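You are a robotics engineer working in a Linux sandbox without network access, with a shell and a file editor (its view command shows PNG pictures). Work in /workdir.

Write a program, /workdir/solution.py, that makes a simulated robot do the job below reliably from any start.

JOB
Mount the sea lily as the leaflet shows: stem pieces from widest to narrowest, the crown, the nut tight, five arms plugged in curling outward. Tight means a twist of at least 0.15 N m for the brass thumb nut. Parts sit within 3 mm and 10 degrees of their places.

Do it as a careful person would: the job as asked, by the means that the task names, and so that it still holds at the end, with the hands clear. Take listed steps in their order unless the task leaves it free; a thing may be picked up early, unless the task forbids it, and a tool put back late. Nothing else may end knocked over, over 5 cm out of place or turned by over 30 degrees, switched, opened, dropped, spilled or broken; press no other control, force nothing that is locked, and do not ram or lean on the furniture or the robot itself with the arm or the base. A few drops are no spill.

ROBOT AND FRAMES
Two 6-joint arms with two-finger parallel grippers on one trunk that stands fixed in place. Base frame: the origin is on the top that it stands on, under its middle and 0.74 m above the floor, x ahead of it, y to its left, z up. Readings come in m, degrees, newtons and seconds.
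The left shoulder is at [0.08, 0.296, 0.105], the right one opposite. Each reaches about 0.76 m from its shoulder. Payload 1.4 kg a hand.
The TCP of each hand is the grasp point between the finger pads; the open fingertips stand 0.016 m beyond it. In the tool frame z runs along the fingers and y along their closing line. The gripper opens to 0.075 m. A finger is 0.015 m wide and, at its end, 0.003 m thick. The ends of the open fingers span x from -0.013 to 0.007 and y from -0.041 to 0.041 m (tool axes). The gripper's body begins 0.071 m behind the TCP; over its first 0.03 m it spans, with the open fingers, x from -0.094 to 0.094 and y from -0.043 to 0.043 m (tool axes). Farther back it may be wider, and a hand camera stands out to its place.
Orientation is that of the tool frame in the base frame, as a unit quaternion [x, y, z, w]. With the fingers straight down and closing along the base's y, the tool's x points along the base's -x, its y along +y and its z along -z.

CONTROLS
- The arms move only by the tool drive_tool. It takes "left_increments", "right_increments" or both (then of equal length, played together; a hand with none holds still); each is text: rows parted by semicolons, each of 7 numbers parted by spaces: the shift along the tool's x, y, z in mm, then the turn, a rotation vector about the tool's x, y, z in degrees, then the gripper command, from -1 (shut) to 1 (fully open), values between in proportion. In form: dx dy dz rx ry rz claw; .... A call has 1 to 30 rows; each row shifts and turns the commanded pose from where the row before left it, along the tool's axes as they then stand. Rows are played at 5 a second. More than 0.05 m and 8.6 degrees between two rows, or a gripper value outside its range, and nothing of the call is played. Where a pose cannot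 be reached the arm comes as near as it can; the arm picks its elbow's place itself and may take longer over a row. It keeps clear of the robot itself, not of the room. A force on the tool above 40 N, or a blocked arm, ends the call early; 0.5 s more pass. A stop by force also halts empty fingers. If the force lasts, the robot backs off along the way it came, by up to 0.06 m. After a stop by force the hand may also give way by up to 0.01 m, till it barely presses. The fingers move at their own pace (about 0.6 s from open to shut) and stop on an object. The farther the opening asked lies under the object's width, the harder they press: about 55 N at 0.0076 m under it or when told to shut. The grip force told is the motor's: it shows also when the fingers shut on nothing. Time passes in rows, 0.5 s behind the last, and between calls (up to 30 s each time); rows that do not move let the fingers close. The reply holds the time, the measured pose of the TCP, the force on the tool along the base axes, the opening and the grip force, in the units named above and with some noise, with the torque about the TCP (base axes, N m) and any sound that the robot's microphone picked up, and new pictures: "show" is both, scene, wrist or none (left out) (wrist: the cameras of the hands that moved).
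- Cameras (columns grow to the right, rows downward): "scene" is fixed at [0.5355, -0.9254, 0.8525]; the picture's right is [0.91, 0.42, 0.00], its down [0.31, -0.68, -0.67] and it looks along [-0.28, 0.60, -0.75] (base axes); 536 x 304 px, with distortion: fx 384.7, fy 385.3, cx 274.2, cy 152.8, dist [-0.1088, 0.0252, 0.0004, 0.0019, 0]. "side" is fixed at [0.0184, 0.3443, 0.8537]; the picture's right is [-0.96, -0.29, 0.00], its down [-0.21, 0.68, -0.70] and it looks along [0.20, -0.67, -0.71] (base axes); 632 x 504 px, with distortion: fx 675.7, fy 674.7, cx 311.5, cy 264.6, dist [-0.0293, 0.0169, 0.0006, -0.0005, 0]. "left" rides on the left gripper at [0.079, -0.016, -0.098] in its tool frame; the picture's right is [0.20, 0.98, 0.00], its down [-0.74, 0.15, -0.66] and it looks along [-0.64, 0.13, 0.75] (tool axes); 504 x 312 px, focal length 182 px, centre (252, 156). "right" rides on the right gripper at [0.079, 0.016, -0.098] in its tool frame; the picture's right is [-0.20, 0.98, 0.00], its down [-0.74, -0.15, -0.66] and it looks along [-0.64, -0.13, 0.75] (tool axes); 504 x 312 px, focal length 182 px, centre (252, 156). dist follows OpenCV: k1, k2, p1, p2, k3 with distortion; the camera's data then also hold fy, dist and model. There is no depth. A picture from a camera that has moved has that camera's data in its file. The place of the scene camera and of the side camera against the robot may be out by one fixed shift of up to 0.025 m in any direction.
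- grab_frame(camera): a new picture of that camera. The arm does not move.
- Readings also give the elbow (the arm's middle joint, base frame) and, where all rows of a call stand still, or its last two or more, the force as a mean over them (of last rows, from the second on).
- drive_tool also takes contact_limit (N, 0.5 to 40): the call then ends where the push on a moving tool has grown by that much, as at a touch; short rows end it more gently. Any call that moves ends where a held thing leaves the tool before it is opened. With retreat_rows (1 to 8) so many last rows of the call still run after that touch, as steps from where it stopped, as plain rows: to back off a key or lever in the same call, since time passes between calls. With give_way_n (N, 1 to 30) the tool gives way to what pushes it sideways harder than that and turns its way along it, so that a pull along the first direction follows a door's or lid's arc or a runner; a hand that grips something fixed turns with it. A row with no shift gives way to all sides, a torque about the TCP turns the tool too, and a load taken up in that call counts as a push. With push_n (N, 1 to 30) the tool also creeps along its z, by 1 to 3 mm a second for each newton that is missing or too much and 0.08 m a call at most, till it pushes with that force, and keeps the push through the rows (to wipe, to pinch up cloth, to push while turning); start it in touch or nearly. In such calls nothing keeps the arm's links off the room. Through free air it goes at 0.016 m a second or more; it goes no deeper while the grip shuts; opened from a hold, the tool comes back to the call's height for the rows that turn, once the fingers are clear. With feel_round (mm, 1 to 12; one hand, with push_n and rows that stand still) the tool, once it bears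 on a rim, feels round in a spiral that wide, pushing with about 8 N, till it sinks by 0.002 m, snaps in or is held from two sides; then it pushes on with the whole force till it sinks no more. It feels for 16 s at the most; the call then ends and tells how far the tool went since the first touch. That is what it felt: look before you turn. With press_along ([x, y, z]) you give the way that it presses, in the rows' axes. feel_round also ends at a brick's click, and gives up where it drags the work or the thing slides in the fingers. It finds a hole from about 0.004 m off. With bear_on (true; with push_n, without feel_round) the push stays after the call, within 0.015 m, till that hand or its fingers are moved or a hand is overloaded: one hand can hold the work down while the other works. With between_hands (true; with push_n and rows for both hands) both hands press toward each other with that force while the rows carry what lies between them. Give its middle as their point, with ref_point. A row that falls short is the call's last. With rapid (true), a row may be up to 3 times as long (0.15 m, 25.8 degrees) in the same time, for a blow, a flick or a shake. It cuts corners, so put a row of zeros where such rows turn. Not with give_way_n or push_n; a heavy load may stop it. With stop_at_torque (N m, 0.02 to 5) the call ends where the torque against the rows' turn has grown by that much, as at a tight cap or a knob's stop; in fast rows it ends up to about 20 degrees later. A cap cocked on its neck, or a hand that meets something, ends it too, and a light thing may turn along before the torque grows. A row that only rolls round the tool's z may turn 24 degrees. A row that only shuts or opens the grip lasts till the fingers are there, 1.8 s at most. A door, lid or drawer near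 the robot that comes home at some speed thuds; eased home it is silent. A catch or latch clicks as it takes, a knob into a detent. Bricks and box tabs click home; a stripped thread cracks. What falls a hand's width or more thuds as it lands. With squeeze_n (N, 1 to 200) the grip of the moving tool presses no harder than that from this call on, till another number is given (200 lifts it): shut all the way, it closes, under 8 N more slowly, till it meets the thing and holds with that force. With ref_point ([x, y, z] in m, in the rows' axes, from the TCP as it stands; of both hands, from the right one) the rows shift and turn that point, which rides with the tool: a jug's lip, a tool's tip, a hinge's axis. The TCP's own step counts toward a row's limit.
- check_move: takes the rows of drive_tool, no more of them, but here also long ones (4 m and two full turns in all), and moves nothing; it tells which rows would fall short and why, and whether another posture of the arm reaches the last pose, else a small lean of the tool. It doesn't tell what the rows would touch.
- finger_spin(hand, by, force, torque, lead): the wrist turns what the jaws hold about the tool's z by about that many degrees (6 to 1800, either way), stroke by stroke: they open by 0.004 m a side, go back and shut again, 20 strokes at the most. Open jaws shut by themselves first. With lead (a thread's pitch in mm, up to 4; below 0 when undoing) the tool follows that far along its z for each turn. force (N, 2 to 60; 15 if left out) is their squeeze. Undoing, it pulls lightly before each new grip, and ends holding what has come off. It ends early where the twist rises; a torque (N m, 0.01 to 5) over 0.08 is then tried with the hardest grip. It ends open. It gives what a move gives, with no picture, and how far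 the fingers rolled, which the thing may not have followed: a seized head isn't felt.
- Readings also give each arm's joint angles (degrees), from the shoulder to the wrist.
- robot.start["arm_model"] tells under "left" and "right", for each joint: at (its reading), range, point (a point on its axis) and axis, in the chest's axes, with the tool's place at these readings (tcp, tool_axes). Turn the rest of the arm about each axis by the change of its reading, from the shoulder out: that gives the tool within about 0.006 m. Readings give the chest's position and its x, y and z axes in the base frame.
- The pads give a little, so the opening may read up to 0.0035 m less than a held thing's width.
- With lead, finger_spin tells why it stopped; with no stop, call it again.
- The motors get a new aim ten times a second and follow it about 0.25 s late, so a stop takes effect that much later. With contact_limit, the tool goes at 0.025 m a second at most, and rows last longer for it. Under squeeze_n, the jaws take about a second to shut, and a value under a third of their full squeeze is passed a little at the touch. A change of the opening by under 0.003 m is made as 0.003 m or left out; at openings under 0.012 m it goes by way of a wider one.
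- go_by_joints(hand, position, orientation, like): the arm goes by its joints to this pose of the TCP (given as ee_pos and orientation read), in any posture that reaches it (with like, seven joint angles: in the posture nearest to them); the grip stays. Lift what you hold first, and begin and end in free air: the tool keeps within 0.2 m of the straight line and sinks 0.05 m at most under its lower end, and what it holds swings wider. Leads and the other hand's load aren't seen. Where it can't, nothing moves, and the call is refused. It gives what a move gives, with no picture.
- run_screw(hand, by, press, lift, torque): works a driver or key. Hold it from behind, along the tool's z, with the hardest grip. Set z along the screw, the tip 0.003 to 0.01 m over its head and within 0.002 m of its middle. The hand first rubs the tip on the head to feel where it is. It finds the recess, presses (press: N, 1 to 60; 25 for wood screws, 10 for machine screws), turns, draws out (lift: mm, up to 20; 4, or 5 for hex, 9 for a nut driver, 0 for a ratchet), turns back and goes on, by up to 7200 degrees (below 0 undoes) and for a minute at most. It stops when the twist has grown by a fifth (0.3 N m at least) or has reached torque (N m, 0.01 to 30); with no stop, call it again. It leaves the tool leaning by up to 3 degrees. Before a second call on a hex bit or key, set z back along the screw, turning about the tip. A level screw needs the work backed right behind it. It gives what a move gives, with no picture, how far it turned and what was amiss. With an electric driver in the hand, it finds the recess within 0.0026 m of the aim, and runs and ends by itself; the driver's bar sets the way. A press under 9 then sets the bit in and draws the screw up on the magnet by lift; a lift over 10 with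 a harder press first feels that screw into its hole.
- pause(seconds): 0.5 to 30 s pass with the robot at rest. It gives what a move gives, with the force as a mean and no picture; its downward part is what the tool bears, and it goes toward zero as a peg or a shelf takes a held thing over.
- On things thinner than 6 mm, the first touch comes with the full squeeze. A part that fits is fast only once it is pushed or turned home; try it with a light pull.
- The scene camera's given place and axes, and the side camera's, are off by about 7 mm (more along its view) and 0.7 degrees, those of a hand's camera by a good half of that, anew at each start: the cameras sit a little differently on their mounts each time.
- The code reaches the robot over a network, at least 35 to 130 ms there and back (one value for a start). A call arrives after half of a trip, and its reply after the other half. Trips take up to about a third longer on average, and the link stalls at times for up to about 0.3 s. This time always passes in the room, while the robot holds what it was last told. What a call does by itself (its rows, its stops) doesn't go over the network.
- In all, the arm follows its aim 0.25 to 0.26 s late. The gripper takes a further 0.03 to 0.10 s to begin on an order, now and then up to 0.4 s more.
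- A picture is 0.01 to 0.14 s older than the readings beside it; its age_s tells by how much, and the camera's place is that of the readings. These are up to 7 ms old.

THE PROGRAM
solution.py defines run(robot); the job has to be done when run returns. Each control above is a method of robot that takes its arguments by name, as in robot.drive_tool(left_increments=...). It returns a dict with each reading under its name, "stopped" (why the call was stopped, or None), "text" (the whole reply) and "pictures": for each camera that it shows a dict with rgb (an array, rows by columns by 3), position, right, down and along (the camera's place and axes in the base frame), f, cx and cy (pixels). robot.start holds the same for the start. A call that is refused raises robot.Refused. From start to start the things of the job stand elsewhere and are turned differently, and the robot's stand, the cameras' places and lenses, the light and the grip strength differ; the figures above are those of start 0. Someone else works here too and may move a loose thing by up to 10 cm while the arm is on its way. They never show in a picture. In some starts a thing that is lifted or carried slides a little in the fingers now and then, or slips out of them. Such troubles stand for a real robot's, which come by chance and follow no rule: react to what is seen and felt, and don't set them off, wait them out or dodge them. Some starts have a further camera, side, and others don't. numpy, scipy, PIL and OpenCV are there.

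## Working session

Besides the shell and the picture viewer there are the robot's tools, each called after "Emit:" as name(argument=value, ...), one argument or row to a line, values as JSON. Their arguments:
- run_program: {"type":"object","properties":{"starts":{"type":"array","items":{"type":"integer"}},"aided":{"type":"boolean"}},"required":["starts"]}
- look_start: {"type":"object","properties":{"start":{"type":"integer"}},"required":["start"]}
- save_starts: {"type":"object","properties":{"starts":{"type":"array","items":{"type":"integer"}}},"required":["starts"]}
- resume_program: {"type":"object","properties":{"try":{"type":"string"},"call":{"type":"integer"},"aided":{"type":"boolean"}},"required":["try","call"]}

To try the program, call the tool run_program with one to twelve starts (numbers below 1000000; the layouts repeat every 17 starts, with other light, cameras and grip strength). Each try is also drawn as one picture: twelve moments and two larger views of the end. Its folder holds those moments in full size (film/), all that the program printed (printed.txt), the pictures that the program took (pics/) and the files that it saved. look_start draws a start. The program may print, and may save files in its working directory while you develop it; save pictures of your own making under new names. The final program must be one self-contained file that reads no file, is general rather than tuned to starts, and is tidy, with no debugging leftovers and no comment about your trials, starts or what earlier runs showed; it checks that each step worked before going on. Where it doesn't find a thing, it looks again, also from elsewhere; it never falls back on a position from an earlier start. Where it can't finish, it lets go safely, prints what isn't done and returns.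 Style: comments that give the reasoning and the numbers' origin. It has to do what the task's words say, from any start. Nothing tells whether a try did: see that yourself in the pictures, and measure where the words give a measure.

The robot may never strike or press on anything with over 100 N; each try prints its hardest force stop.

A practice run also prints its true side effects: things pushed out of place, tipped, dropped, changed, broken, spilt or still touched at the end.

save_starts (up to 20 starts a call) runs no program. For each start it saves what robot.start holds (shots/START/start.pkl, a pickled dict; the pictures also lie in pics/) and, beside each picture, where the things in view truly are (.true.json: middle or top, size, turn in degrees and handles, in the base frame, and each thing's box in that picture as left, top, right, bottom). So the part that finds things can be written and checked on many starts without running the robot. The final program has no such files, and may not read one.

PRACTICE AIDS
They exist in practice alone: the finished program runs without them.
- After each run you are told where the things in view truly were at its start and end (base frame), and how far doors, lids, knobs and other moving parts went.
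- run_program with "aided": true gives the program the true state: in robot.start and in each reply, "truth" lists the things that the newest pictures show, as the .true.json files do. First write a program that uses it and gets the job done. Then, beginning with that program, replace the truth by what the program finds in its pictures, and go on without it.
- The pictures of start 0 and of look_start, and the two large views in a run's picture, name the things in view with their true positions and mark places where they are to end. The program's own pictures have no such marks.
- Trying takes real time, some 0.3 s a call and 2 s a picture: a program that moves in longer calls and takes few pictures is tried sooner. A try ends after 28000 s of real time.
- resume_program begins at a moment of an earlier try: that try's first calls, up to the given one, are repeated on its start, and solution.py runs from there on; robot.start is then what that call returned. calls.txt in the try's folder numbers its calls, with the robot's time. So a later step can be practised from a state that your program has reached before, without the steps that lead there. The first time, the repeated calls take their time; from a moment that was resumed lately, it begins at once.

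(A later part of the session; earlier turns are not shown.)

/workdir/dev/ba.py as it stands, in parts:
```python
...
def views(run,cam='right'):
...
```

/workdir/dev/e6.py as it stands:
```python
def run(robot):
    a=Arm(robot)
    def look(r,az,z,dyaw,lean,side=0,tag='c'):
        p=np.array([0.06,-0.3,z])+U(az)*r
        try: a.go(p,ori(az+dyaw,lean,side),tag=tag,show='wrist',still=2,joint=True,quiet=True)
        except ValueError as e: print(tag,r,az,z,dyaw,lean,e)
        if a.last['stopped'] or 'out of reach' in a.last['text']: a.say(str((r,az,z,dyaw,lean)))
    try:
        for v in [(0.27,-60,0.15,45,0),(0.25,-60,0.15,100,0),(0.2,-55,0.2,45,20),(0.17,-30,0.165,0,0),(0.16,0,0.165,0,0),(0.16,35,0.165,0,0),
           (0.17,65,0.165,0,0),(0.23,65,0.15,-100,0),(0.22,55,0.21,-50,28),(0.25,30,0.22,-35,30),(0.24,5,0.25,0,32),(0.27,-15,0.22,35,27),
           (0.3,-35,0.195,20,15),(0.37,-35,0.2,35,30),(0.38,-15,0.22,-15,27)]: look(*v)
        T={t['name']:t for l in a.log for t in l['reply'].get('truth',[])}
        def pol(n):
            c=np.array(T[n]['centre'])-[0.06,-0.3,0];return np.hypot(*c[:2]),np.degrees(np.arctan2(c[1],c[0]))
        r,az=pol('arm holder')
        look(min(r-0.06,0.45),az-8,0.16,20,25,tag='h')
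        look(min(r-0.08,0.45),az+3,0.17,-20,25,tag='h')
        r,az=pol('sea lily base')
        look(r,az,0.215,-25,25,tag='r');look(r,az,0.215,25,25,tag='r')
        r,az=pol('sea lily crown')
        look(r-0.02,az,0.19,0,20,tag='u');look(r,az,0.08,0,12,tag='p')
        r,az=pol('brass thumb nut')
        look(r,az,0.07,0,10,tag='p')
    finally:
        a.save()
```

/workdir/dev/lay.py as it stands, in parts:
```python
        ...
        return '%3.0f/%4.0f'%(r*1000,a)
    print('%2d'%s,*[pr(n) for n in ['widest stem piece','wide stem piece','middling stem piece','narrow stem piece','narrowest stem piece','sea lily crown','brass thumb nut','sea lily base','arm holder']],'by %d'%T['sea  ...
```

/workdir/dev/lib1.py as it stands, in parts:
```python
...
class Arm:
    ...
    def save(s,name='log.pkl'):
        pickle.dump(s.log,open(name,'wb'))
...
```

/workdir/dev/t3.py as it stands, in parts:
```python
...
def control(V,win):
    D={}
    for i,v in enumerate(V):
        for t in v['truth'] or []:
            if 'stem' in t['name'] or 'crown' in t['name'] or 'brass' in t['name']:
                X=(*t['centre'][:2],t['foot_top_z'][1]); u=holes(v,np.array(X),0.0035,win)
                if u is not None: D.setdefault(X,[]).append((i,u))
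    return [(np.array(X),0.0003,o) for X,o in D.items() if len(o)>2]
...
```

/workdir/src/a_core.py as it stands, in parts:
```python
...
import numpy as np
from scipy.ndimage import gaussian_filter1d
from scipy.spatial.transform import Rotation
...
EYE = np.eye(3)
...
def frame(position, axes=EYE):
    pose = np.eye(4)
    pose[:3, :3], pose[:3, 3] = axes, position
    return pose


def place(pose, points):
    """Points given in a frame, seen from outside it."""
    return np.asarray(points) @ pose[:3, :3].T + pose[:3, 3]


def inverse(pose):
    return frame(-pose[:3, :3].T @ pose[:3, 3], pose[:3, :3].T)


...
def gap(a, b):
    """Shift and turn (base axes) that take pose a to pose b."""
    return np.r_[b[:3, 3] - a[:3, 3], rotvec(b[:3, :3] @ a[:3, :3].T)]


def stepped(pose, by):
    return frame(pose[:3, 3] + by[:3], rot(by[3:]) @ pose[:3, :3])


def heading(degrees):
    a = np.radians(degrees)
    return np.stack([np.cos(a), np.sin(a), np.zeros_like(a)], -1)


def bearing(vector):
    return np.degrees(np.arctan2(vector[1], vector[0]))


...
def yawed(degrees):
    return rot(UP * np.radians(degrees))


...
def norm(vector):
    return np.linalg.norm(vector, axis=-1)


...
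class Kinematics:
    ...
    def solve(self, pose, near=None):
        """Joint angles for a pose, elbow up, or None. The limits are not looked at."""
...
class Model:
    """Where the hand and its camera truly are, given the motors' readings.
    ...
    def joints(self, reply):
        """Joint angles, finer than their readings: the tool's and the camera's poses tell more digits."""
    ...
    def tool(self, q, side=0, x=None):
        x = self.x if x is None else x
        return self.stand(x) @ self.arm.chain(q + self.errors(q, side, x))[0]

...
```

```bash
cd /workdir/src && cat > b_view.py <<'E'

# ---------------------------------------------------------------- pictures

def gripper_mask(shape):
    """False where the hand camera sees its own gripper, wide open."""
    outline = [(203, 133), (220, 233), (257, 253), (320, 250), (297, 117), (313, 117), (420, 217),
               (390, 287), (367, 312), (143, 312), (110, 263), (133, 213)]
    mask = np.ones(shape, np.uint8)
    cv2.fillPoly(mask, [np.array(outline, np.int32)], 0)
    return cv2.erode(mask, np.ones((21, 21), np.uint8)) > 0  # the mount varies by about 10 px


class View:
    """One picture of the right hand's camera and the true pose that it was taken from."""

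    def __init__(self, model, reply, side):
        picture = reply['pictures']['right']
        self.rgb = picture['rgb'].astype(np.float32)
        self.f, self.centre = picture['f'], np.array([picture['cx'], picture['cy']]) - 0.5
        self.q, self.side = model.joints(reply), side.copy()
        self.tool = model.tool(self.q, self.side)
        self.pose = self.tool @ model.mount()
        self.free = gripper_mask(self.rgb.shape[:2])
        self.features, self.matches = None, {}

    @property
    def eye(self):
        return self.pose[:3, 3]

    def pixels(self, points):
        local = (points - self.eye) @ self.pose[:3, :3]
        return local[..., :2] / np.maximum(local[..., 2:], 1e-3) * self.f + self.centre

    def rays(self, pixels):
        flat = (np.asarray(pixels) - self.centre) / self.f
        rays = np.concatenate([flat, np.ones_like(flat[..., :1])], -1) @ self.pose[:3, :3].T
        return rays / norm(rays)[..., None]

    def slide(self, point, z):
        """The point at height z that shows at the same pixel."""
        return self.eye + (point - self.eye) * (z - self.eye[2]) / (point[2] - self.eye[2])

    def sees(self, points, past_gripper=True):
        size = np.array(self.free.shape[::-1])
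        at = self.pixels(points)
        inside = ((at > 2) & (at < size - 3)).all(-1)
        if not past_gripper:
            return inside
        at = np.clip(at, 0, size - 1).astype(int)
        return inside & self.free[at[..., 1], at[..., 0]]

    def colours(self, points, image=None):
        return sample(self.rgb if image is None else image, self.pixels(points))


def sample(image, pixels):
    flat = pixels.reshape(-1, 2).astype(np.float32)
    grid = np.resize(flat, (-(-len(flat) // 1000) * 1000, 2)).reshape(-1, 1000, 2)  # remap wants short rows
    values = cv2.remap(image, grid, None, cv2.INTER_CUBIC, borderMode=cv2.BORDER_REPLICATE)
    return values.reshape(grid.shape[0] * 1000, -1)[:len(flat)].reshape(*pixels.shape[:-1], -1)


def level_grid(middle, half, step, z):
    a = np.arange(-half, half + step / 2, step)
    x, y = np.meshgrid(a + middle[0], a + middle[1], indexing='ij')
    return np.stack([x, y, np.full_like(x, z)], -1)


# ---------------------------------------------------------------- calibration

def find_features(view):
    # The pictures are small, so they are doubled first. SIFT's places are a quarter pixel off.
    grey = cv2.cvtColor(view.rgb, cv2.COLOR_RGB2GRAY).astype(np.uint8)
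    grey = cv2.resize(grey, None, fx=2, fy=2, interpolation=cv2.INTER_CUBIC)
    mask = cv2.resize(view.free.astype(np.uint8), grey.shape[::-1], interpolation=cv2.INTER_NEAREST)
    keys, words = cv2.SIFT_create(1500, contrastThreshold=0.015).detectAndCompute(grey, mask)
    if len(keys) < 2:
        return np.zeros((2, 2)), np.zeros((2, 128), np.float32)
    return (np.array([k.pt for k in keys]) + 0.25) / 2 - 0.5, np.sqrt(words / words.sum(1, keepdims=True))


def match(a, b):
    """Pairs of features that look alike and fit one motion of the camera."""
    likeness = a.features[1] @ b.features[1].T
    best, rows = likeness.argmax(1), np.arange(len(likeness))
    top = likeness[rows, best].copy()
    mutual = likeness.argmax(0)[best] == rows
    likeness[rows, best] = 0
    pairs = np.c_[rows, best][mutual & (1 - top < 0.6 * (1 - likeness.max(1)))]
    if len(pairs) < 12:
        return []
    lens = np.array([[a.f, 0, a.centre[0]], [0, a.f, a.centre[1]], [0, 0, 1]])
    _, good = cv2.findEssentialMat(a.features[0][pairs[:, 0]], b.features[0][pairs[:, 1]], lens,
                                   cv2.RANSAC, 0.999, 0.7)
    return [] if good is None or good.sum() < 12 else pairs[good[:, 0] > 0].tolist()


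def feature_tracks(views):
    """For each spot of the room that shows in three pictures or more, its (picture, pixel) pairs."""
    parent = {}

    def root(node):
        while parent.setdefault(node, node) != node:
            node = parent[node]
        return node

    for i, a in enumerate(views):
        a.features = a.features or find_features(a)
        for j, b in enumerate(views[:i]):
            if b not in a.matches:
                a.matches[b] = match(a, b) if a.pose[:3, 2] @ b.pose[:3, 2] > 0.3 else []
            for m, n in a.matches[b]:
                parent[root((i, m))] = root((j, n))
    groups = {}
    for node in list(parent):
        groups.setdefault(root(node), []).append(node)
    return [[(i, views[i].features[0][k]) for i, k in group] for group in groups.values()
            if len(group) == len({i for i, _ in group}) >= 3]


def triangulate(views, track):
    eyes = np.array([views[i].eye for i, _ in track])
    rays = np.array([views[i].rays(at) for i, at in track])
    across = EYE - rays[:, :, None] * rays[:, None]
    point = np.linalg.solve(across.sum(0) + 1e-9 * EYE, np.einsum('nab,nb->a', across, eyes))
    if ((point - eyes) * rays).sum(1).min() < 0.05 or norm(point) > 6:
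        return eyes[0] + 1.5 * rays[0]
    return point


def calibrate(model, views, marks=(), rounds=20):
    """Bundle adjustment: moves the room's spots, the cameras and the arm's errors until all agree.

    marks are (height, track) of spots whose height over the table is known; they level the frame.
    Returns the spots that are well placed, and the median misfit in pixels.
    """
    tracks = feature_tracks(views) + [track for _, track in marks]
    spots = np.array([triangulate(views, track) for track in tracks])
    n, m, p = len(views), len(spots), len(model.x)
    first = spots.copy()
    hold = np.full((m, 3), 0.25)  # a weak tie keeps far spots from running away
    for k, (height, _) in enumerate(marks, m - len(marks)):
        first[k, 2], hold[k, 2] = height, 1 / 0.0002 ** 2
    cam = np.array([i for track in tracks for i, _ in track])
    spot = np.array([k for k, track in enumerate(tracks) for _ in track])
    seen = np.array([at for track in tracks for _, at in track])
    trust = np.tile([1 / 0.0003 ** 2] * 3 + [1 / np.radians(0.05) ** 2] * 3, n)  # how well the model holds
    f, centre = views[0].f, views[0].centre

    def expected(x):
        mount = model.mount(x)
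        return [model.tool(v.q, v.side, x) @ mount for v in views]

    for turn in range(rounds):
        if turn % 7 == 0:
            now = expected(model.x)
            slope = np.array([np.concatenate([gap(a, b) for a, b in zip(now, expected(model.x + 1e-5 * e))])
                              for e in np.eye(p)]).T / 1e-5
        poses = np.array([v.pose for v in views])
        axes, arm = poses[cam, :3, :3], spots[spot] - poses[cam, :3, 3]
        local = np.einsum('nk,nkl->nl', arm, axes)
        depth = np.maximum(local[:, 2:], 0.02)
        miss = seen - (local[:, :2] / depth * f + centre)
        scale = max(0.4, 10 * 0.75 ** (turn * 20 / rounds))  # outliers are weeded out gradually
        weight = 1 / (1 + (norm(miss) / scale) ** 2) ** (1 if turn < 0.7 * rounds else 2) / 0.3 ** 2
        by_local = np.concatenate([np.eye(2) * (f / depth)[:, None], (-local[:, :2] * f / depth ** 2)[..., None]], 2)
        by_spot = by_local @ axes.transpose(0, 2, 1)
        both = np.concatenate([by_spot, -by_spot, np.cross(by_spot, arm[:, None])], 2)
        hess = np.einsum('n,nab,nac->nbc', weight, both, both)
        grad = np.einsum('n,nab,na->nb', weight, both, miss)
        spot_hess, spot_grad = np.zeros((m, 3, 3)), hold * (first - spots)
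        cam_hess, cam_grad, cross = np.zeros((n, 6, 6)), np.zeros((n, 6)), np.zeros((m, n, 6, 3))
        np.add.at(spot_hess, spot, hess[:, :3, :3])
        np.add.at(spot_grad, spot, grad[:, :3])
        np.add.at(cam_hess, cam, hess[:, 3:, 3:])
        np.add.at(cam_grad, cam, grad[:, 3:])
        np.add.at(cross, (spot, cam), hess[:, 3:, :3])
        damping = hold + (25 / norm(spots - poses[0, :3, 3]) ** 2)[:, None]
        loose = np.linalg.inv(spot_hess + EYE * damping[:, None])
        cross = cross.reshape(m, 6 * n, 3)
        carried = cross @ loose

        # The spots are eliminated; the cameras' poses and the model's numbers remain.
        tie = np.c_[np.eye(6 * n), -slope]
        off = np.concatenate([gap(v.pose, pose) for v, pose in zip(views, expected(model.x))])
        a, b = tie.T @ (trust[:, None] * tie), tie.T @ (trust * off)
        a[:6 * n, :6 * n] += block_diag(*cam_hess) - np.tensordot(carried, cross, ([0, 2], [0, 2]))
        b[:6 * n] += cam_grad.ravel() - np.einsum('mab,mb->a', carried, spot_grad)
        a[6 * n:, 6 * n:] += np.diag(model.SPREAD ** -2)
        b[6 * n:] += (model.TYPICAL - model.x) / model.SPREAD ** 2
        step = np.linalg.solve(a, b)
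        spots += np.einsum('mab,mb->ma', loose, spot_grad - np.einsum('mab,a->mb', cross, step[:6 * n]))
        model.x = model.x + step[6 * n:]
        for view, change in zip(views, step[:6 * n].reshape(n, 6)):
            view.pose = stepped(view.pose, change)
    for view in views:
        view.tool = view.pose @ inverse(model.mount())
    firm = (np.bincount(spot, norm(miss) < 0.7, m) >= 3) & (np.trace(loose, axis1=1, axis2=2) < 0.004 ** 2)
    return spots[firm], np.median(norm(miss))

E
sed -i 's/^from scipy.ndimage import gaussian_filter1d/from scipy.linalg import block_diag\nfrom scipy.ndimage import gaussian_filter1d/' a_core.py
cat > ../dev/off.py <<'E'
import os,glob,pickle,time,sys
os.environ['OMP_NUM_THREADS']='1';os.environ['OPENBLAS_NUM_THREADS']='1'
for f in sorted(glob.glob('/workdir/src/[a-y]_*.py')): exec(compile(open(f).read(),f,'exec'))
from PIL import Image
np.set_printoptions(precision=2,suppress=True,linewidth=190)
SET=[0,1,2,4,5,6,7,9,10,12,14,16]
def load(run):
    L=pickle.load(open(f'/workdir/runs/{run}/log.pkl','rb'))
    st=L[0]['reply'];model=Model(st);V=[];q=model.joints(st);side=np.zeros(6)
    for l in L[1:]:
        r=l['reply']
        if 'right_joint angles' not in r: continue
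        q2=model.joints(r);side=np.clip(side+(q2-q)/np.radians(0.11),-1,1);q=q2
        if 'right' in r.get('pictures',{}):
            v=View(model,r,side);v.tag=l['tag'];v.truth=r.get('truth');V.append(v)
    return model,V,st
def dump(name,*o):
    pickle.dump(o,open(f'/workdir/dev/{name}.pkl','wb'))
def get(name): return pickle.load(open(f'/workdir/dev/{name}.pkl','rb'))
def show(ims,cols,scale=1,out='/workdir/pics/v.png'):
    ims=[np.clip(i,0,255).astype(np.uint8) for i in ims]
    ims=[cv2.resize(i if i.ndim==3 and i.shape[2]==3 else np.dstack([i]*3),None,fx=scale,fy=scale,interpolation=cv2.INTER_CUBIC if scale>=1 else cv2.INTER_AREA) for i in ims]
    H=max(i.shape[0] for i in ims);W=max(i.shape[1] for i in ims)
    ims=[np.pad(i,((0,H-i.shape[0]),(0,W-i.shape[1]),(0,0))) for i in ims]
    ims+= [ims[0]*0]*(-len(ims)%cols)
    Image.fromarray(np.vstack([np.hstack(ims[i:i+cols]) for i in range(0,len(ims),cols)])).save(out)
def truths(V):
    T={}
    for v in V[::-1]:
        for t in v.truth or []: T[t['name']]=t
    return T
E
cd ../dev; rm -f T?.pkl V4.pkl; cat > u1.py <<'E'
exec(open('off.py').read())
for s in map(int,sys.argv[1:]):
    model,V,st=load(f'008_start{s}');t=time.time()
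    S=[v for v in V if v.tag=='c']
    spots,med=calibrate(model,S)
    x=model.x
    print(s,'t%.1f'%(time.time()-t),len(spots),'%.2f'%med,'zero',np.degrees(x[:6]),'sag',np.degrees(x[7:12]),'slack',np.degrees(x[[13,15,16,17]]),'play',np.degrees(x[18:24]),'stand',x[26]*1000,np.degrees(x[27:29]),'mount',x[30:33]*1000,np.degrees(x[33:]))
    e=np.array([gap(model.tool(v.q,v.side)@model.mount(),v.pose) for v in S]);print('   res',e[:,:3].std(0)*1000,np.degrees(e[:,3:].std(0)))
    for v in V:
        if v not in S: v.tool=model.tool(v.q,v.side);v.pose=v.tool@model.mount()
    dump(f'c{s}',model,V,spots)
E
python3 u1.py 0 1 2 4 5 6 > o1 & python3 u1.py 7 9 10 12 14 16 > o2; wait; cat o1 o2
```

```text
0 t8.3 197 0.13 zero [ 0.    0.21 -0.22 -1.91 -1.03  0.82] sag [0.05 0.12 0.34 0.77 0.5 ] slack [ 0.   -0.05  0.11 -0.  ] play [-0.13 -0.02 -0.03 -0.01 -0.06  0.  ] stand 3.0758270062059307 [-0.01 -0.6 ] mount [ 4.81  3.74 -4.8 ] [-0.01 -0.13 -0.06]
   res [0.07 0.07 0.07] [0.02 0.02 0.02]
1 t10.2 146 0.13 zero [ 0.    0.19  0.06  2.23 -1.34  2.24] sag [0.03 0.14 0.41 1.31 0.5 ] slack [0.   0.31 0.09 0.  ] play [-0.14 -0.03 -0.04  0.01 -0.05 -0.01] stand 3.2228836072728497 [-0.01 -0.61] mount [ 2.27 -1.09  1.57] [0.2  0.14 0.05]
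   res [0.09 0.1  0.06] [0.01 0.02 0.03]
2 t9.0 284 0.14 zero [-0.    0.69  0.08 -0.43 -2.37  0.94] sag [0.05 0.12 0.58 1.   0.5 ] slack [ 0.01 -0.    0.09  0.  ] play [-0.11 -0.01 -0.01  0.01 -0.02  0.  ] stand 3.0789169418392563 [-0.01 -0.61] mount [ 0.45  0.7  -4.63] [-0.15  0.42 -0.  ]
   res [0.07 0.07 0.07] [0.02 0.01 0.03]
4 t9.8 190 0.13 zero [-0.    0.13 -0.1  -1.91 -0.31 -0.35] sag [0.04 0.11 0.2  0.56 0.5 ] slack [ 0.   -0.05  0.09  0.  ] play [-0.13 -0.01 -0.03  0.   -0.05 -0.02] stand 3.006525732330486 [-0.  -0.6] mount [-3.14 -1.14  2.3 ] [-0.1  -0.16  0.01]
   res [0.08 0.07 0.06] [0.02 0.01 0.02]
5 t9.0 156 0.14 zero [ 0.    0.02  0.09 -2.93  0.7   3.85] sag [0.04 0.13 0.3  0.73 0.5 ] slack [0.   0.09 0.09 0.  ] play [-0.09 -0.01 -0.01  0.01 -0.04 -0.02] stand 3.125006488424368 [-0.01 -0.61] mount [ 3.5   0.12 -7.57] [-0.31 -0.07  0.05]
   res [0.07 0.1  0.06] [0.02 0.01 0.03]
6 t8.3 140 0.13 zero [0.   0.02 0.07 1.85 0.87 0.37] sag [0.04 0.14 0.32 0.63 0.5 ] slack [ 0.    0.23  0.14 -0.  ] play [-0.13 -0.01 -0.02  0.01 -0.05 -0.01] stand 3.035277920343964 [-0.01 -0.61] mount [-5.03  0.97  4.9 ] [ 0.24 -0.06 -0.03]
   res [0.07 0.09 0.07] [0.01 0.01 0.02]
7 t8.5 194 0.14 zero [-0.   -0.16  0.26  0.47  0.51 -3.09] sag [0.07 0.18 0.48 1.06 0.5 ] slack [-0.    0.16  0.11 -0.  ] play [-0.14 -0.02 -0.03 -0.01 -0.03 -0.01] stand 3.0387242436008446 [-0.  -0.6] mount [ 4.41 -1.48 -0.63] [-0.03 -0.07  0.01]
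   res [0.07 0.06 0.06] [0.02 0.01 0.01]
9 t8.0 152 0.14 zero [-0.    0.48  0.27 -3.16  1.57 -3.92] sag [0.05 0.09 0.29 0.57 0.5 ] slack [0.01 0.02 0.08 0.  ] play [-0.09 -0.01 -0.01  0.01 -0.04 -0.02] stand 2.987865900760875 [ 0.01 -0.59] mount [-7.25  3.45 -2.9 ] [-0.1  -0.2  -0.13]
   res [0.1  0.11 0.1 ] [0.01 0.03 0.02]
10 t7.6 182 0.15 zero [ 0.    0.6  -0.06  2.43 -0.22  3.36] sag [0.04 0.13 0.41 0.72 0.5 ] slack [0.01 0.36 0.16 0.  ] play [-0.12 -0.01 -0.03  0.01 -0.06 -0.02] stand 3.202123146729261 [-0.02 -0.62] mount [ 9.98  2.56 -4.93] [ 0.01 -0.23  0.01]
   res [0.09 0.09 0.1 ] [0.02 0.02 0.03]
12 t9.2 196 0.15 zero [-0.   -0.2   0.26 -0.22  4.43 -3.48] sag [0.06 0.16 0.4  1.32 0.5 ] slack [-0.    0.21  0.05  0.  ] play [-0.13  0.01 -0.02 -0.01 -0.06 -0.04] stand 3.083676674939431 [ 0.01 -0.61] mount [-3.14  0.15 -3.56] [ 0.21 -0.32 -0.05]
   res [0.1  0.11 0.11] [0.03 0.02 0.02]
14 t9.8 196 0.14 zero [-0.   -0.19  0.04 -1.94 -1.09  0.5 ] sag [0.05 0.17 0.32 1.43 0.5 ] slack [-0.   -0.05 -0.01 -0.  ] play [-0.15 -0.01 -0.03 -0.01 -0.04 -0.03] stand 3.0127848483349022 [-0.  -0.6] mount [ 6.97  0.69 -6.99] [ 0.25 -0.18  0.01]
   res [0.03 0.08 0.05] [0.01 0.01 0.02]
16 t10.0 170 0.13 zero [-0.    0.66 -0.28  0.69  0.61  0.91] sag [0.03 0.13 0.43 1.01 0.5 ] slack [ 0.01  0.19  0.01 -0.  ] play [-0.12 -0.02  0.    0.   -0.05 -0.  ] stand 2.8793932406702587 [-0.  -0.6] mount [ 1.27  0.98 -2.47] [-0.18  0.12 -0.01]
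   res [0.07 0.1  0.06] [0.02 0.01 0.03]
```

```bash
cd /workdir/dev; cat > u2.py <<'E'
exec(open('off.py').read())
ims=[]
names=['widest stem piece','wide stem piece','middling stem piece','narrow stem piece','narrowest stem piece','sea lily crown','brass thumb nut']
for s in SET:
    model,V,spots=get(f'c{s}');T=truths(V)
    for n in names:
        c=np.array([*T[n]['centre'][:2],T[n]['foot_top_z'][1]])
        W=[v for v in V if v.tag=='c' and v.sees(c+heading(np.arange(0,360,45))*0.02).all()]
        if not W: ims.append(np.zeros((81,81,3)));print(s,n,'unseen');continue
        v=min(W,key=lambda v:norm(v.eye-c))
        im=v.colours(level_grid(c,0.04,0.001,c[2]));cv2.putText(im,'%d'%len(W),(2,10),0,0.3,(0,255,0));ims.append(im)
show(ims,14,1.5)
E
python3 u2.py
```

```text
9 narrowest stem piece unseen
```

View /workdir/pics/v.png

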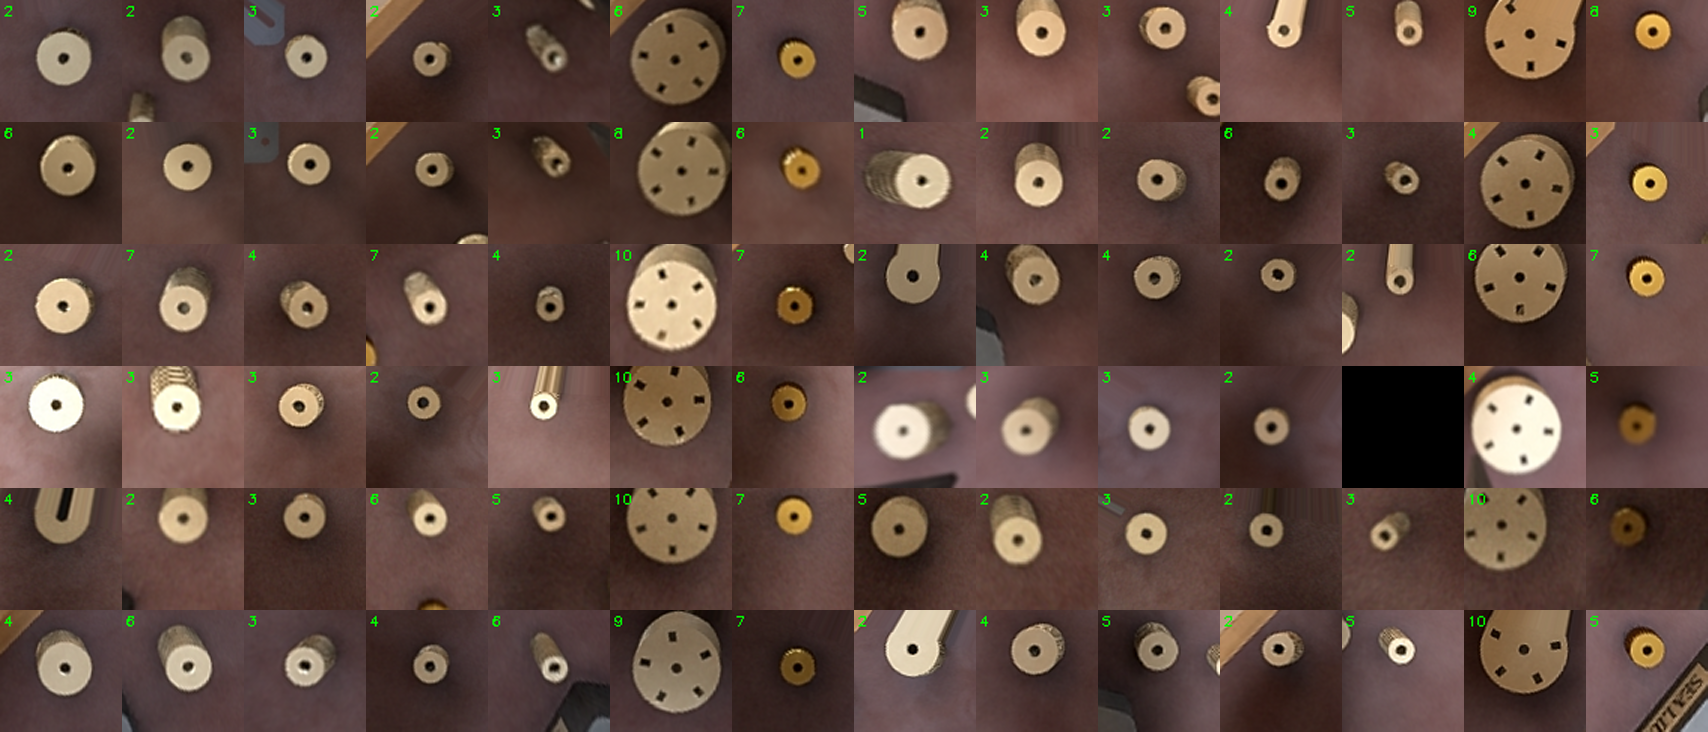

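```bash
cd /workdir/src && cat > c_find.py <<'E'

# ---------------------------------------------------------------- finding things
# Sizes are in m and were measured from the hand camera's pictures.

STEM_RADII = [0.0177, 0.0154, 0.0132, 0.0110, 0.0089]
TOPS = {'stem': 0.020, 'crown': 0.030, 'nut': 0.012}
CROWN_RADIUS, NUT_RADIUS, BORE_RADIUS = 0.029, 0.012, 0.0034


def pale(rgb):
    """Bright on ivory, brass and wood; at most half of that on the red top and the grey slab."""
    return np.maximum(rgb[..., 1] - 0.5 * rgb[..., 2], 1)


def circle(middle, radius, angles):
    """Points of a level circle and the way it runs there."""
    angles = np.asarray(angles, float)
    return middle + radius * heading(angles), heading(angles + 90)


def polygon(corners, count, margin=0.12):
    """Points on the sides of a polygon and the way it runs there."""
    sides = np.roll(corners, -1, 0) - corners
    share = np.linspace(margin, 1 - margin, count)[:, None, None]
    return (corners + share * sides).reshape(-1, 3), np.tile(sides / norm(sides)[:, None], (count, 1))


def fit_edges(edges, start, spread, reaches=(3, 1.5, 1.2)):
    """Moves a model's numbers until its outlines lie on the pictures' edges.

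    edges(x) lists (view, image, points, directions, sign); with a sign, the image has to get
    brighter (1) or darker (-1) toward the left of the outline. Returns the numbers, their
    standard errors and, for each point, whether an edge lies there.
    """
    x, spread = np.array(start, float), np.array(spread, float)

    def pixels(numbers):
        return np.vstack([view.pixels(points) for view, _, points, _, _ in edges(numbers)])

    for reach in reaches:
        steps = np.arange(-reach - 1, reach + 1.01, 0.25)
        normals, slopes = [], []
        for view, image, points, directions, sign in edges(x):
            at = view.pixels(points)
            along = view.pixels(points + 1e-4 * directions) - at
            left = np.c_[along[:, 1], -along[:, 0]] / norm(along)[:, None]
            change = 4 * gaussian_filter1d(sample(image, at[:, None] + steps[:, None] * left[:, None]), 2, 1, 1)
            normals.append(left)
            slopes.append((sign * change.mean(2) if sign else norm(change))[:, 3:-3] * view.sees(points, False)[:, None])
        normals, slopes, steps = np.vstack(normals), np.vstack(slopes), steps[3:-3]
        rows, peak = np.arange(len(slopes)), np.clip(slopes.argmax(1), 1, len(steps) - 2)
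        a, b, c = (slopes[rows, peak + k] for k in (-1, 0, 1))
        found = (b > 2) & (b >= a) & (b >= c)
        offset = steps[peak] + 0.25 * np.clip(0.5 * (a - c) / np.minimum(a + c - 2 * b, -1e-9), -1, 1)
        here = pixels(x)
        jac = np.array([((pixels(x + 1e-5 * e) - here) * normals).sum(1) for e in np.eye(len(x))]).T / 1e-5
        step = np.zeros(len(x))
        for turn in range(8):
            weight = found / (1 + ((offset - jac @ step) / max(0.35, reach * 0.6 ** turn)) ** 2) ** 2 / 0.3 ** 2
            hess = jac.T @ (jac * weight[:, None]) + np.diag(spread ** -2)
            step = np.linalg.solve(hess, jac.T @ (weight * offset) + (start - x) / spread ** 2)
        x = x + step
    return x, np.sqrt(np.diag(np.linalg.inv(hess))), found & (np.abs(offset - jac @ step) < 0.7)


def hole_middle(view, guess, radius=BORE_RADIUS):
    """The middle of a dark round hole in a level face, as the centre of its darkness."""
    image, middle = pale(view.rgb), np.array(guess, float)
    for _ in range(4):
        grid = level_grid(middle, 0.006, 0.0003, middle[2])
        out, shade = norm(grid - middle), view.colours(grid, image)[..., 0]
        face = np.median(shade[(out > radius + 0.0015) & (out < radius + 0.0026)])
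        dark = np.clip((0.85 - shade / face) / 0.25, 0, 1) * (out < radius + 0.0013)
        if dark.sum() < 30:
            return None
        middle = (grid * dark[..., None]).sum((0, 1)) / dark.sum()
    return middle


Disc = namedtuple('Disc', 'kind top radius view')


def find_discs(view):
    """The stem pieces, crown and nut that stand on the table in this picture.

    Seen from above, each is a pale disc round a dark bore. Its far rim stands clear against the
    table and gives the radius; the near rim blends into its own side.
    """
    z, step = TOPS['stem'], 0.001
    image, height = pale(view.rgb), view.eye[2] - z
    reach = min(0.34, 2.0 * height)
    grid = level_grid(view.eye + 0.4 * reach * heading(bearing(view.pose[:3, 2])), reach, step, z)
    shade = np.log(np.maximum(cv2.GaussianBlur(view.colours(grid, image)[..., 0], (0, 0), 0.8), 1))
    ring = (np.abs(np.hypot(*np.mgrid[-7:8, -7:8]) - 6) < 0.5).astype(np.uint8)
    depth = cv2.GaussianBlur(cv2.erode(shade, ring) - shade, (0, 0), 1)
    peaks = (depth > 0.12) & (depth == cv2.dilate(depth, np.ones((7, 7)))) & view.sees(grid, False)
    discs, radii = [], np.arange(0.0055, 0.036, 0.00025)
    for guess in grid[peaks & (norm((grid - view.eye)[..., :2]) < reach)]:
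        middle = hole_middle(view, guess)
        if middle is None:
            continue
        spokes = heading(bearing(middle - view.eye) + np.linspace(-100, 100, 25))
        profiles = view.colours(middle + radii[:, None] * spokes[:, None], image)[..., 0]
        face = np.median(profiles[:, 1:6])
        rough = np.median(radii[(profiles < 0.68 * face).argmax(1)])
        fall = gaussian_filter1d(profiles, 3, 1, 1) * (np.abs(radii - rough) < 0.003)
        rims = radii[fall.argmin(1)]
        radius = np.median(rims)
        beyond = middle + (radius + 0.004) * spokes
        outside = view.colours(beyond)
        true_rim = ((np.abs(rims - radius) < 0.0007 + 0.04 * radius) & (pale(outside) < 0.66 * face)
                    & (outside[:, 0] > 1.12 * outside[:, 1]) & view.sees(beyond, False))
        if not 0.007 < radius < 0.034 or true_rim.mean() < 0.6:
            continue
        colour, table = np.median(view.colours(middle + 0.0065 * spokes), 0), np.median(outside[true_rim], 0)
        brassy = colour[1] / (colour[2] + 1) > 1.5 * table[1] / (table[2] + 1)
        kind = 'crown' if radius > 0.024 else 'nut' if brassy else 'stem'
        top = view.slide(middle, TOPS[kind])
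        discs.append(Disc(kind, top, rims[true_rim].mean() * (view.eye[2] - top[2]) / height, view))
    return discs


def group_discs(discs, within):
    """Sightings sorted into one list for each thing, the nearest sighting first."""
    groups = []
    for disc in sorted(discs, key=lambda d: norm(d.top - d.view.eye)):
        for group in groups:
            if group[0].kind == disc.kind and norm(group[0].top - disc.top) < within:
                group.append(disc)
                break
        else:
            groups.append([disc])
    return groups


def level_marks(views):
    """The parts' bores, whose heights are known, as marks for calibrate()."""
    groups = group_discs([d for view in views for d in find_discs(view)], 0.018)
    return [(group[0].top[2], [(views.index(d.view), d.view.pixels(d.top)) for d in group])
            for group in groups if len({d.view for d in group}) == len(group) > 1]

E
sed -i '1s/^/from collections import namedtuple\n\n/' a_core.py
cd ../dev; cat > u3.py <<'E'
exec(open('off.py').read())
for s in map(int,sys.argv[1:]):
    model,V,spots=get(f'c{s}');T=truths(V);t=time.time()
    S=[v for v in V if v.tag=='c']
    for k in range(2):
        M=level_marks(S);spots,med=calibrate(model,S,M,rounds=8)
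    x=model.x
    print(s,'t%.1f'%(time.time()-t),[len(m[1]) for m in M],'stand',x[26]*1000,np.degrees(x[27:29]),'zero',np.degrees(x[:6]))
    for v in V:
        if v not in S: v.tool=model.tool(v.q,v.side);v.pose=v.tool@model.mount()
    G=group_discs([d for v in V for d in find_discs(v)],0.012)
    for g in sorted(G,key=lambda g:-g[0].radius):
        t=min(T.values(),key=lambda t:norm(np.array(t['centre'][:2])-g[0].top[:2]))
        print('   %-5s %-22s'%(g[0].kind,t['name']),(g[0].top[:2]-t['centre'][:2])*1000,'sd',np.array([d.top[:2] for d in g]).std(0)*1000,'r',np.array([d.radius*1000 for d in g]).round(1))
    dump(f'd{s}',model,V,spots)
E
python3 u3.py 0 1 2 4 5 6 > o1 & python3 u3.py 7 9 10 12 14 16 > o2; wait; cat o1 o2
```

```text
0 t3.4 [5, 3, 3, 7, 4, 6, 5] stand 0.404368527574071 [ 0.01 -0.91] zero [ 0.    0.2  -0.15 -1.96 -1.03  0.84]
   crown sea lily crown         [0.45 4.2 ] sd [0.66 0.29] r [29.1 29.2 29.6 29.2 29.4 29.3 29.4 29.4 29.1]
   stem  widest stem piece      [-1.74  2.3 ] sd [0.08 0.21] r [17.6 17.7 17.8 17.8 18.1]
   stem  wide stem piece        [-2.97  2.61] sd [0.35 0.19] r [15.3 15.4 15.7 15.8]
   stem  middling stem piece    [-2.11  1.06] sd [0.33 0.01] r [13.2 13.4 13.4]
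   nut   brass thumb nut        [-1.33  1.92] sd [0.14 0.27] r [11.5 11.3 11.4 11.  11.2 11.4 11.6 11.2 11.1]
   stem  narrow stem piece      [-0.9   2.32] sd [0.16 0.13] r [10.9 11.  11.2]
   stem  narrowest stem piece   [-3.14  2.07] sd [0.21 0.19] r [8.8 9.2 9.  9.  9. ]
1 t3.3 [8, 3, 5, 5, 9, 5, 7] stand -2.0038623076738085 [-0.14 -0.69] zero [ 0.    0.13  0.09  2.27 -1.34  2.26]
   crown sea lily crown         [-19.63   4.39] sd [0.16 0.15] r [29.2 29.2 29.3 29.2 29.2 29.3 29.2 29.3 29.5 29.3 29.4 29.3]
   stem  widest stem piece      [-21.39   2.68] sd [0.12 0.16] r [17.8 17.8 17.6 17.7 17.9]
   stem  sea lily crown         [-25.48  -8.06] sd [0. 0.] r [16.8]
   stem  wide stem piece        [-21.95   2.19] sd [0.4 0.2] r [15.3 15.2 15.4 15.6 15.7]
   stem  middling stem piece    [-22.17   2.42] sd [0.13 0.14] r [13.5 13.2 13.3]
   nut   brass thumb nut        [-77.47 -32.69] sd [0. 0.] r [11.3]
   nut   brass thumb nut        [-20.85   3.93] sd [0.36 0.31] r [11.2 11.3 11.3 11.3 11.5 12.1 11.4 11.1 10.9 10.9]
   stem  narrow stem piece      [-22.79   2.42] sd [0.11 0.14] r [10.9 11.  10.8 10.9 11.1]
   stem  sea lily crown         [ -0.7  -15.69] sd [0. 0.] r [8.6]
   stem  narrowest stem piece   [-22.36   3.71] sd [0.41 0.25] r [8.4 8.9 8.5 8.7 9.2 9.  8.9 8.8]
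2 t3.2 [3, 4, 8, 3, 7, 4, 4] stand 1.2558942515924472 [-0.02 -1.15] zero [-0.    0.69  0.06 -0.42 -2.37  0.93]
   crown sea lily crown         [-6.48  7.27] sd [0.15 0.25] r [29.1 29.1 29.2 29.3 29.2 29.1 29.3 29.1 29.3 29.2 29.7 29.6 29.2 29.2]
   stem  widest stem piece      [-9.52  4.74] sd [0.11 0.13] r [18.1 17.9 18.  18.  17.9 17.7 17.9]
   stem  wide stem piece        [-10.64   3.28] sd [0.26 0.44] r [15.7 15.6 15.4 15.3]
   stem  middling stem piece    [-11.82   3.45] sd [0.13 0.23] r [13.2 13.5 13.3]
   nut   brass thumb nut        [-7.48  6.06] sd [0.28 0.29] r [11.2 11.3 11.5 11.  11.2]
   stem  narrow stem piece      [-8.46  3.96] sd [0.09 0.11] r [11.  11.  11.3]
   stem  narrowest stem piece   [-12.3    5.09] sd [0.27 0.18] r [8.6 9.2 8.9 8.9]
4 t3.2 [3, 2, 5, 3, 7, 5, 4] stand -0.6898131140983834 [ 0.08 -0.88] zero [ 0.    0.16 -0.14 -1.86 -0.32 -0.38]
   crown sea lily crown         [0.47 1.99] sd [0.23 0.24] r [29.2 29.2 29.2 29.2 29.4 29.5 29.4]
   stem  widest stem piece      [-1.57  1.18] sd [0.09 0.11] r [17.8 18.  17.9]
   stem  wide stem piece        [-1.94  0.93] sd [0.14 0.06] r [15.6 15.6 15.7 15.6]
   stem  middling stem piece    [-1.62  0.44] sd [0.07 0.14] r [13.2 12.8]
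   nut   brass thumb nut        [-0.7   1.23] sd [0.2  0.21] r [11.2 11.1 11.4 11.3 11.1 11.1]
   stem  narrow stem piece      [-1.1   1.36] sd [0.25 0.3 ] r [11.  10.7 11.2 10.8 11.  11.  10.9 10.9]
   stem  sea lily crown         [31.03  4.6 ] sd [0. 0.] r [8.9]
   stem  narrowest stem piece   [-2.19  0.64] sd [0.11 0.08] r [8.9 8.8 9. ]
5 t3.1 [4, 6, 4, 6, 6, 8, 4] stand 1.5454908958694247 [ 0.02 -0.72] zero [ 0.    0.03  0.15 -3.    0.69  3.85]
   crown sea lily crown         [-0.39  0.94] sd [0.45 0.39] r [29.2 29.2 29.3 29.3 29.3 29.2 29.2 29.3 29.2 29.3]
   stem  widest stem piece      [0.92 2.08] sd [0.03 0.08] r [17.8 17.8 18.1 18. ]
   stem  wide stem piece        [1.41 1.02] sd [0.25 0.38] r [15.3 15.2 16.2 15.6 15.8 15.4 15.5 15.7]
   stem  middling stem piece    [1.34 1.73] sd [0.31 0.13] r [13.2 13.1 13.5 13.2]
   nut   brass thumb nut        [0.37 1.89] sd [0.18 0.1 ] r [11.4 11.7 11.3 11.4 11.1 11.4 10.8 11.1]
   stem  narrow stem piece      [-0.22  1.63] sd [0.39 0.1 ] r [11.  11.1 10.8 11.2 10.9 10.9 10.9 10.9]
   stem  narrowest stem piece   [1.61 1.01] sd [0.29 0.26] r [8.8 9.3 8.7 8.7 8.7 8.5]
6 t3.3 [3, 3, 4, 5, 6, 7, 5] stand -2.544600303764669 [ 0.01 -0.68] zero [-0.    0.01  0.06  1.88  0.87  0.36]
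   crown sea lily crown         [-20.11  -1.5 ] sd [0.29 0.32] r [29.1 29.3 29.1 29.  29.1 29.2 29.3 29.2 29.1 29.2]
   stem  widest stem piece      [-19.16  -1.28] sd [0.11 0.01] r [17.6 17.7 17.7]
   stem  wide stem piece        [-18.93  -2.29] sd [0.26 0.32] r [15.6 15.3 15.1 15.3 15.3]
   stem  middling stem piece    [-17.91  -1.37] sd [0.21 0.26] r [13.2 13.5 13.2]
   nut   brass thumb nut        [-19.58  -1.73] sd [0.09 0.12] r [11.4 11.2 11.4 11.2 11.2 11.1 11.2 11. ]
   stem  narrow stem piece      [-20.    -1.04] sd [0.14 0.05] r [10.7 10.7 10.8 10.8]
   stem  narrowest stem piece   [-18.31  -1.57] sd [0.43 0.28] r [8.8 8.5 9.6 8.6 8.7]
7 t3.2 [3, 4, 4, 5, 7, 7, 4] stand 0.4938788228705715 [-0.01 -0.8 ] zero [-0.   -0.08  0.21  0.5   0.51 -3.09]
   crown sea lily crown         [-17.   -2.3] sd [0.21 0.22] r [28.8 28.9 28.8 29.  29.  28.9 29.  29.1 29.1 29.  29.3 29.2]
   stem  widest stem piece      [-14.89  -2.86] sd [0.11 0.09] r [17.7 17.4 17.8 18.5]
   stem  wide stem piece        [-14.64  -3.82] sd [0.11 0.14] r [15.6 15.4 15.4 15.6 15.6]
   stem  middling stem piece    [-13.56  -2.86] sd [0.14 0.18] r [13.2 12.9 13.2]
   nut   brass thumb nut        [-15.6  -2.3] sd [0.11 0.19] r [11.2 11.  10.8 10.6 10.8 10.9 11.1 10.8 10.6]
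   stem  narrow stem piece      [-15.78  -2.2 ] sd [0.09 0.19] r [10.3 10.9 11.  11.2]
   stem  narrowest stem piece   [-14.71  -2.74] sd [0.1  0.06] r [8.7 8.7 9.  8.7 8.8]
9 t3.2 [3, 3, 3, 5, 4, 2, 3] stand 1.580437423082529 [-0.07 -0.93] zero [ 0.    0.41  0.41 -3.31  1.55 -3.89]
   crown sea lily crown         [ 0.92 -4.95] sd [0.3 0.4] r [29.4 29.5 29.4 29.8 29.7 29.7 29.6]
   stem  widest stem piece      [ 2.25 -6.46] sd [0.05 0.15] r [18.3 18.4]
   stem  wide stem piece        [ 1.45 -6.84] sd [0.14 0.09] r [15.6 15.8 15.8 15.7]
   stem  middling stem piece    [ 1.81 -6.41] sd [0.19 0.23] r [13.3 13.1 13.4]
   nut   brass thumb nut        [-0.31 -6.15] sd [0.27 0.7 ] r [11.3 11.  11.1 11.1 10.9 10.5]
   stem  narrow stem piece      [ 0.52 -6.23] sd [0.08 0.09] r [11.2 11.1 11.3]
   stem  narrowest stem piece   [ 0.24 -5.93] sd [0.6  0.28] r [9.9 9.2 9.4]
10 t3.2 [3, 4, 7, 5, 7, 8, 5] stand -1.6083695374456752 [ 0.05 -1.01] zero [-0.    0.61 -0.    2.37 -0.22  3.38]
   crown sea lily crown         [-21.18   1.89] sd [0.46 0.26] r [29.3 30.7 29.3 29.5 29.3 29.4 29.4 29.4 29.9 29.7 29.6 29.9]
   stem  widest stem piece      [-21.95   0.66] sd [0.18 0.41] r [18.  17.7 18.1 17.9]
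   stem  wide stem piece        [-22.57   0.76] sd [0.17 0.13] r [15.8 15.6 15.5 15.7 15.9]
   stem  middling stem piece    [-22.01   0.66] sd [0.27 0.28] r [13.4 13.4 13.4]
   nut   brass thumb nut        [-22.15   0.65] sd [0.21 0.14] r [11.5 11.2 11.4 11.3 11.2 10.8 11.2 11.  10.9 11. ]
   stem  narrow stem piece      [-21.9    0.58] sd [0.32 0.11] r [10.9 10.9 11.4 11.1 11.5 11.2 11.  11.1 11. ]
   stem  narrowest stem piece   [-22.5    0.82] sd [0.22 0.15] r [9.1 8.9 8.8 8.8 9.2]
12 t3.2 [2, 4, 6, 4, 4, 6, 4] stand 0.5734759798474307 [ 0.16 -0.76] zero [-0.   -0.16  0.26 -0.21  4.43 -3.5 ]
   crown sea lily crown         [-16.44 -14.14] sd [0.31 0.34] r [29.3 29.3 29.4 29.4 29.4 29.7 29.5 29.6]
   stem  widest stem piece      [-13.32 -10.07] sd [0.12 0.36] r [17.9 17.8 17.7 17.9 17.9 17.9]
   stem  wide stem piece        [ -7.75 -13.15] sd [0.37 0.22] r [15.8 15.5 15.9 15.7 15.6]
   stem  middling stem piece    [-9.83 -8.17] sd [0.09 0.06] r [13.3 13.2]
   nut   brass thumb nut        [-14.96 -11.65] sd [0.14 0.23] r [11.6 11.3 11.4 11.2 10.9 11.3 10.8]
   stem  narrow stem piece      [-12.09  -8.95] sd [0.16 0.11] r [10.9 10.8 10.7 11. ]
   stem  narrowest stem piece   [ -9.06 -10.6 ] sd [0.24 0.18] r [9.  9.  8.7 8.9]
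14 t3.2 [5, 5, 4, 7, 5, 6, 8] stand 0.7219210056985067 [-0.08 -0.83] zero [-0.   -0.21  0.17 -2.05 -1.09  0.53]
   crown sea lily crown         [-1.1   4.82] sd [0.56 0.64] r [28.9 29.2 29.1 29.2 29.1 29.2 29.  29.1 29.1]
   stem  widest stem piece      [-2.27  2.88] sd [0.22 0.28] r [17.6 17.7 18.  17.6 17.7 17.5]
   stem  wide stem piece        [-3.5   3.51] sd [0.19 0.25] r [15.4 15.6 15.5 15.6 15.3 15.5 15.3 15.6]
   stem  middling stem piece    [-3.87  0.96] sd [0.28 0.15] r [13.4 13.3 13.2 12.9 13.1]
   nut   brass thumb nut        [-2.81  3.49] sd [0.19 0.15] r [11.4 11.2 11.2 10.9 11.1 10.8 11.  10.8]
   stem  narrow stem piece      [-2.99  2.49] sd [0.09 0.13] r [10.9 10.9 10.8 10.5 10.7]
   stem  narrowest stem piece   [-3.33  3.11] sd [0.21 0.14] r [8.6 8.6 8.9 8.6 8.8 8.5 8.8]
16 t3.2 [3, 5, 4, 7, 5, 7, 5] stand -0.3110807602661443 [ 0.09 -0.98] zero [ 0.    0.66 -0.32  0.7   0.61  0.9 ]
   crown sea lily crown         [-14.39   0.71] sd [0.25 0.47] r [28.8 28.9 29.  28.9 29.  29.  28.9 28.8 29.1 29.1 29.1 28.9]
   stem  widest stem piece      [-13.66   0.03] sd [0.13 0.23] r [17.8 17.6 17.7 17.7]
   stem  wide stem piece        [-13.16  -0.39] sd [0.01 0.11] r [15.4 15.4 15.5]
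   stem  middling stem piece    [-13.88  -1.04] sd [0.24 0.15] r [13.2 13.2 13.1 12.9 13.1]
   nut   brass thumb nut        [-14.74  -0.34] sd [0.23 0.2 ] r [11.2 11.3 11.  11.  11.1 10.9 11.1 10.8]
   stem  narrow stem piece      [-14.13   0.38] sd [0.12 0.31] r [10.8 10.9 11.  10.6 10.7 10.6]
   stem  narrowest stem piece   [-13.75  -1.45] sd [0.17 0.07] r [8.7 8.7 8.4 8.8 8.7]
```

```bash
cd /workdir/dev; cat >> off.py <<'E'
def gauge(V):
    """rigid map truth frame -> my frame, from the discs"""
    T=truths(V);A=[];B=[]
    for g in group_discs([d for v in V[:15] for d in find_discs(v)],0.012):
        if len(g)<2: continue
        t=min(T.values(),key=lambda t:norm(np.array(t['centre'][:2])-g[0].top[:2]))
        A.append(t['centre'][:2]);B.append(np.mean([d.top[:2] for d in g[:3]],0))
    A=np.array(A);B=np.array(B);a=A-A.mean(0);b=B-B.mean(0)
    ang=np.degrees(np.arctan2((a[:,0]*b[:,1]-a[:,1]*b[:,0]).sum(),(a*b).sum()));R=yawed(ang)
    return frame(np.r_[B.mean(0),0]-R@np.r_[A.mean(0),0],R),ang
E
cat > u4.py <<'E'
exec(open('off.py').read())
ims=[];ims2=[]
for s in SET:
    model,V,spots=get(f'd{s}');T=truths(V);G,ang=gauge(V)
    dump(f'g{s}',G,ang,T)
    b=T['sea lily base'];c=place(G,[*b['centre'][:2],0.026])
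    v=V[4]
    g=level_grid([0,0],0.11,0.001,0)@yawed(b['yaw']+ang).T+c
    ims.append(v.colours(g))
    v=[v for v in V if v.tag=='r'][0]
    u=v.pixels(c+UP*0.15).astype(int);ims2.append(cv2.resize(v.rgb[max(0,u[1]-110):u[1]+25,u[0]-35:u[0]+35][::-1,::-1],None,fx=3.15,fy=3.15,interpolation=cv2.INTER_CUBIC))
show(ims,6,1,'/workdir/pics/a.png');show(ims2,6,1,'/workdir/pics/b.png')
a,b=[np.array(Image.open(f'/workdir/pics/{n}.png')) for n in 'ab'];w=min(a.shape[1],b.shape[1]);Image.fromarray(np.vstack([a[:,:w],b[:,:w]])).save('/workdir/pics/v.png')
E
python3 u4.py
```

```text
(no output)
```

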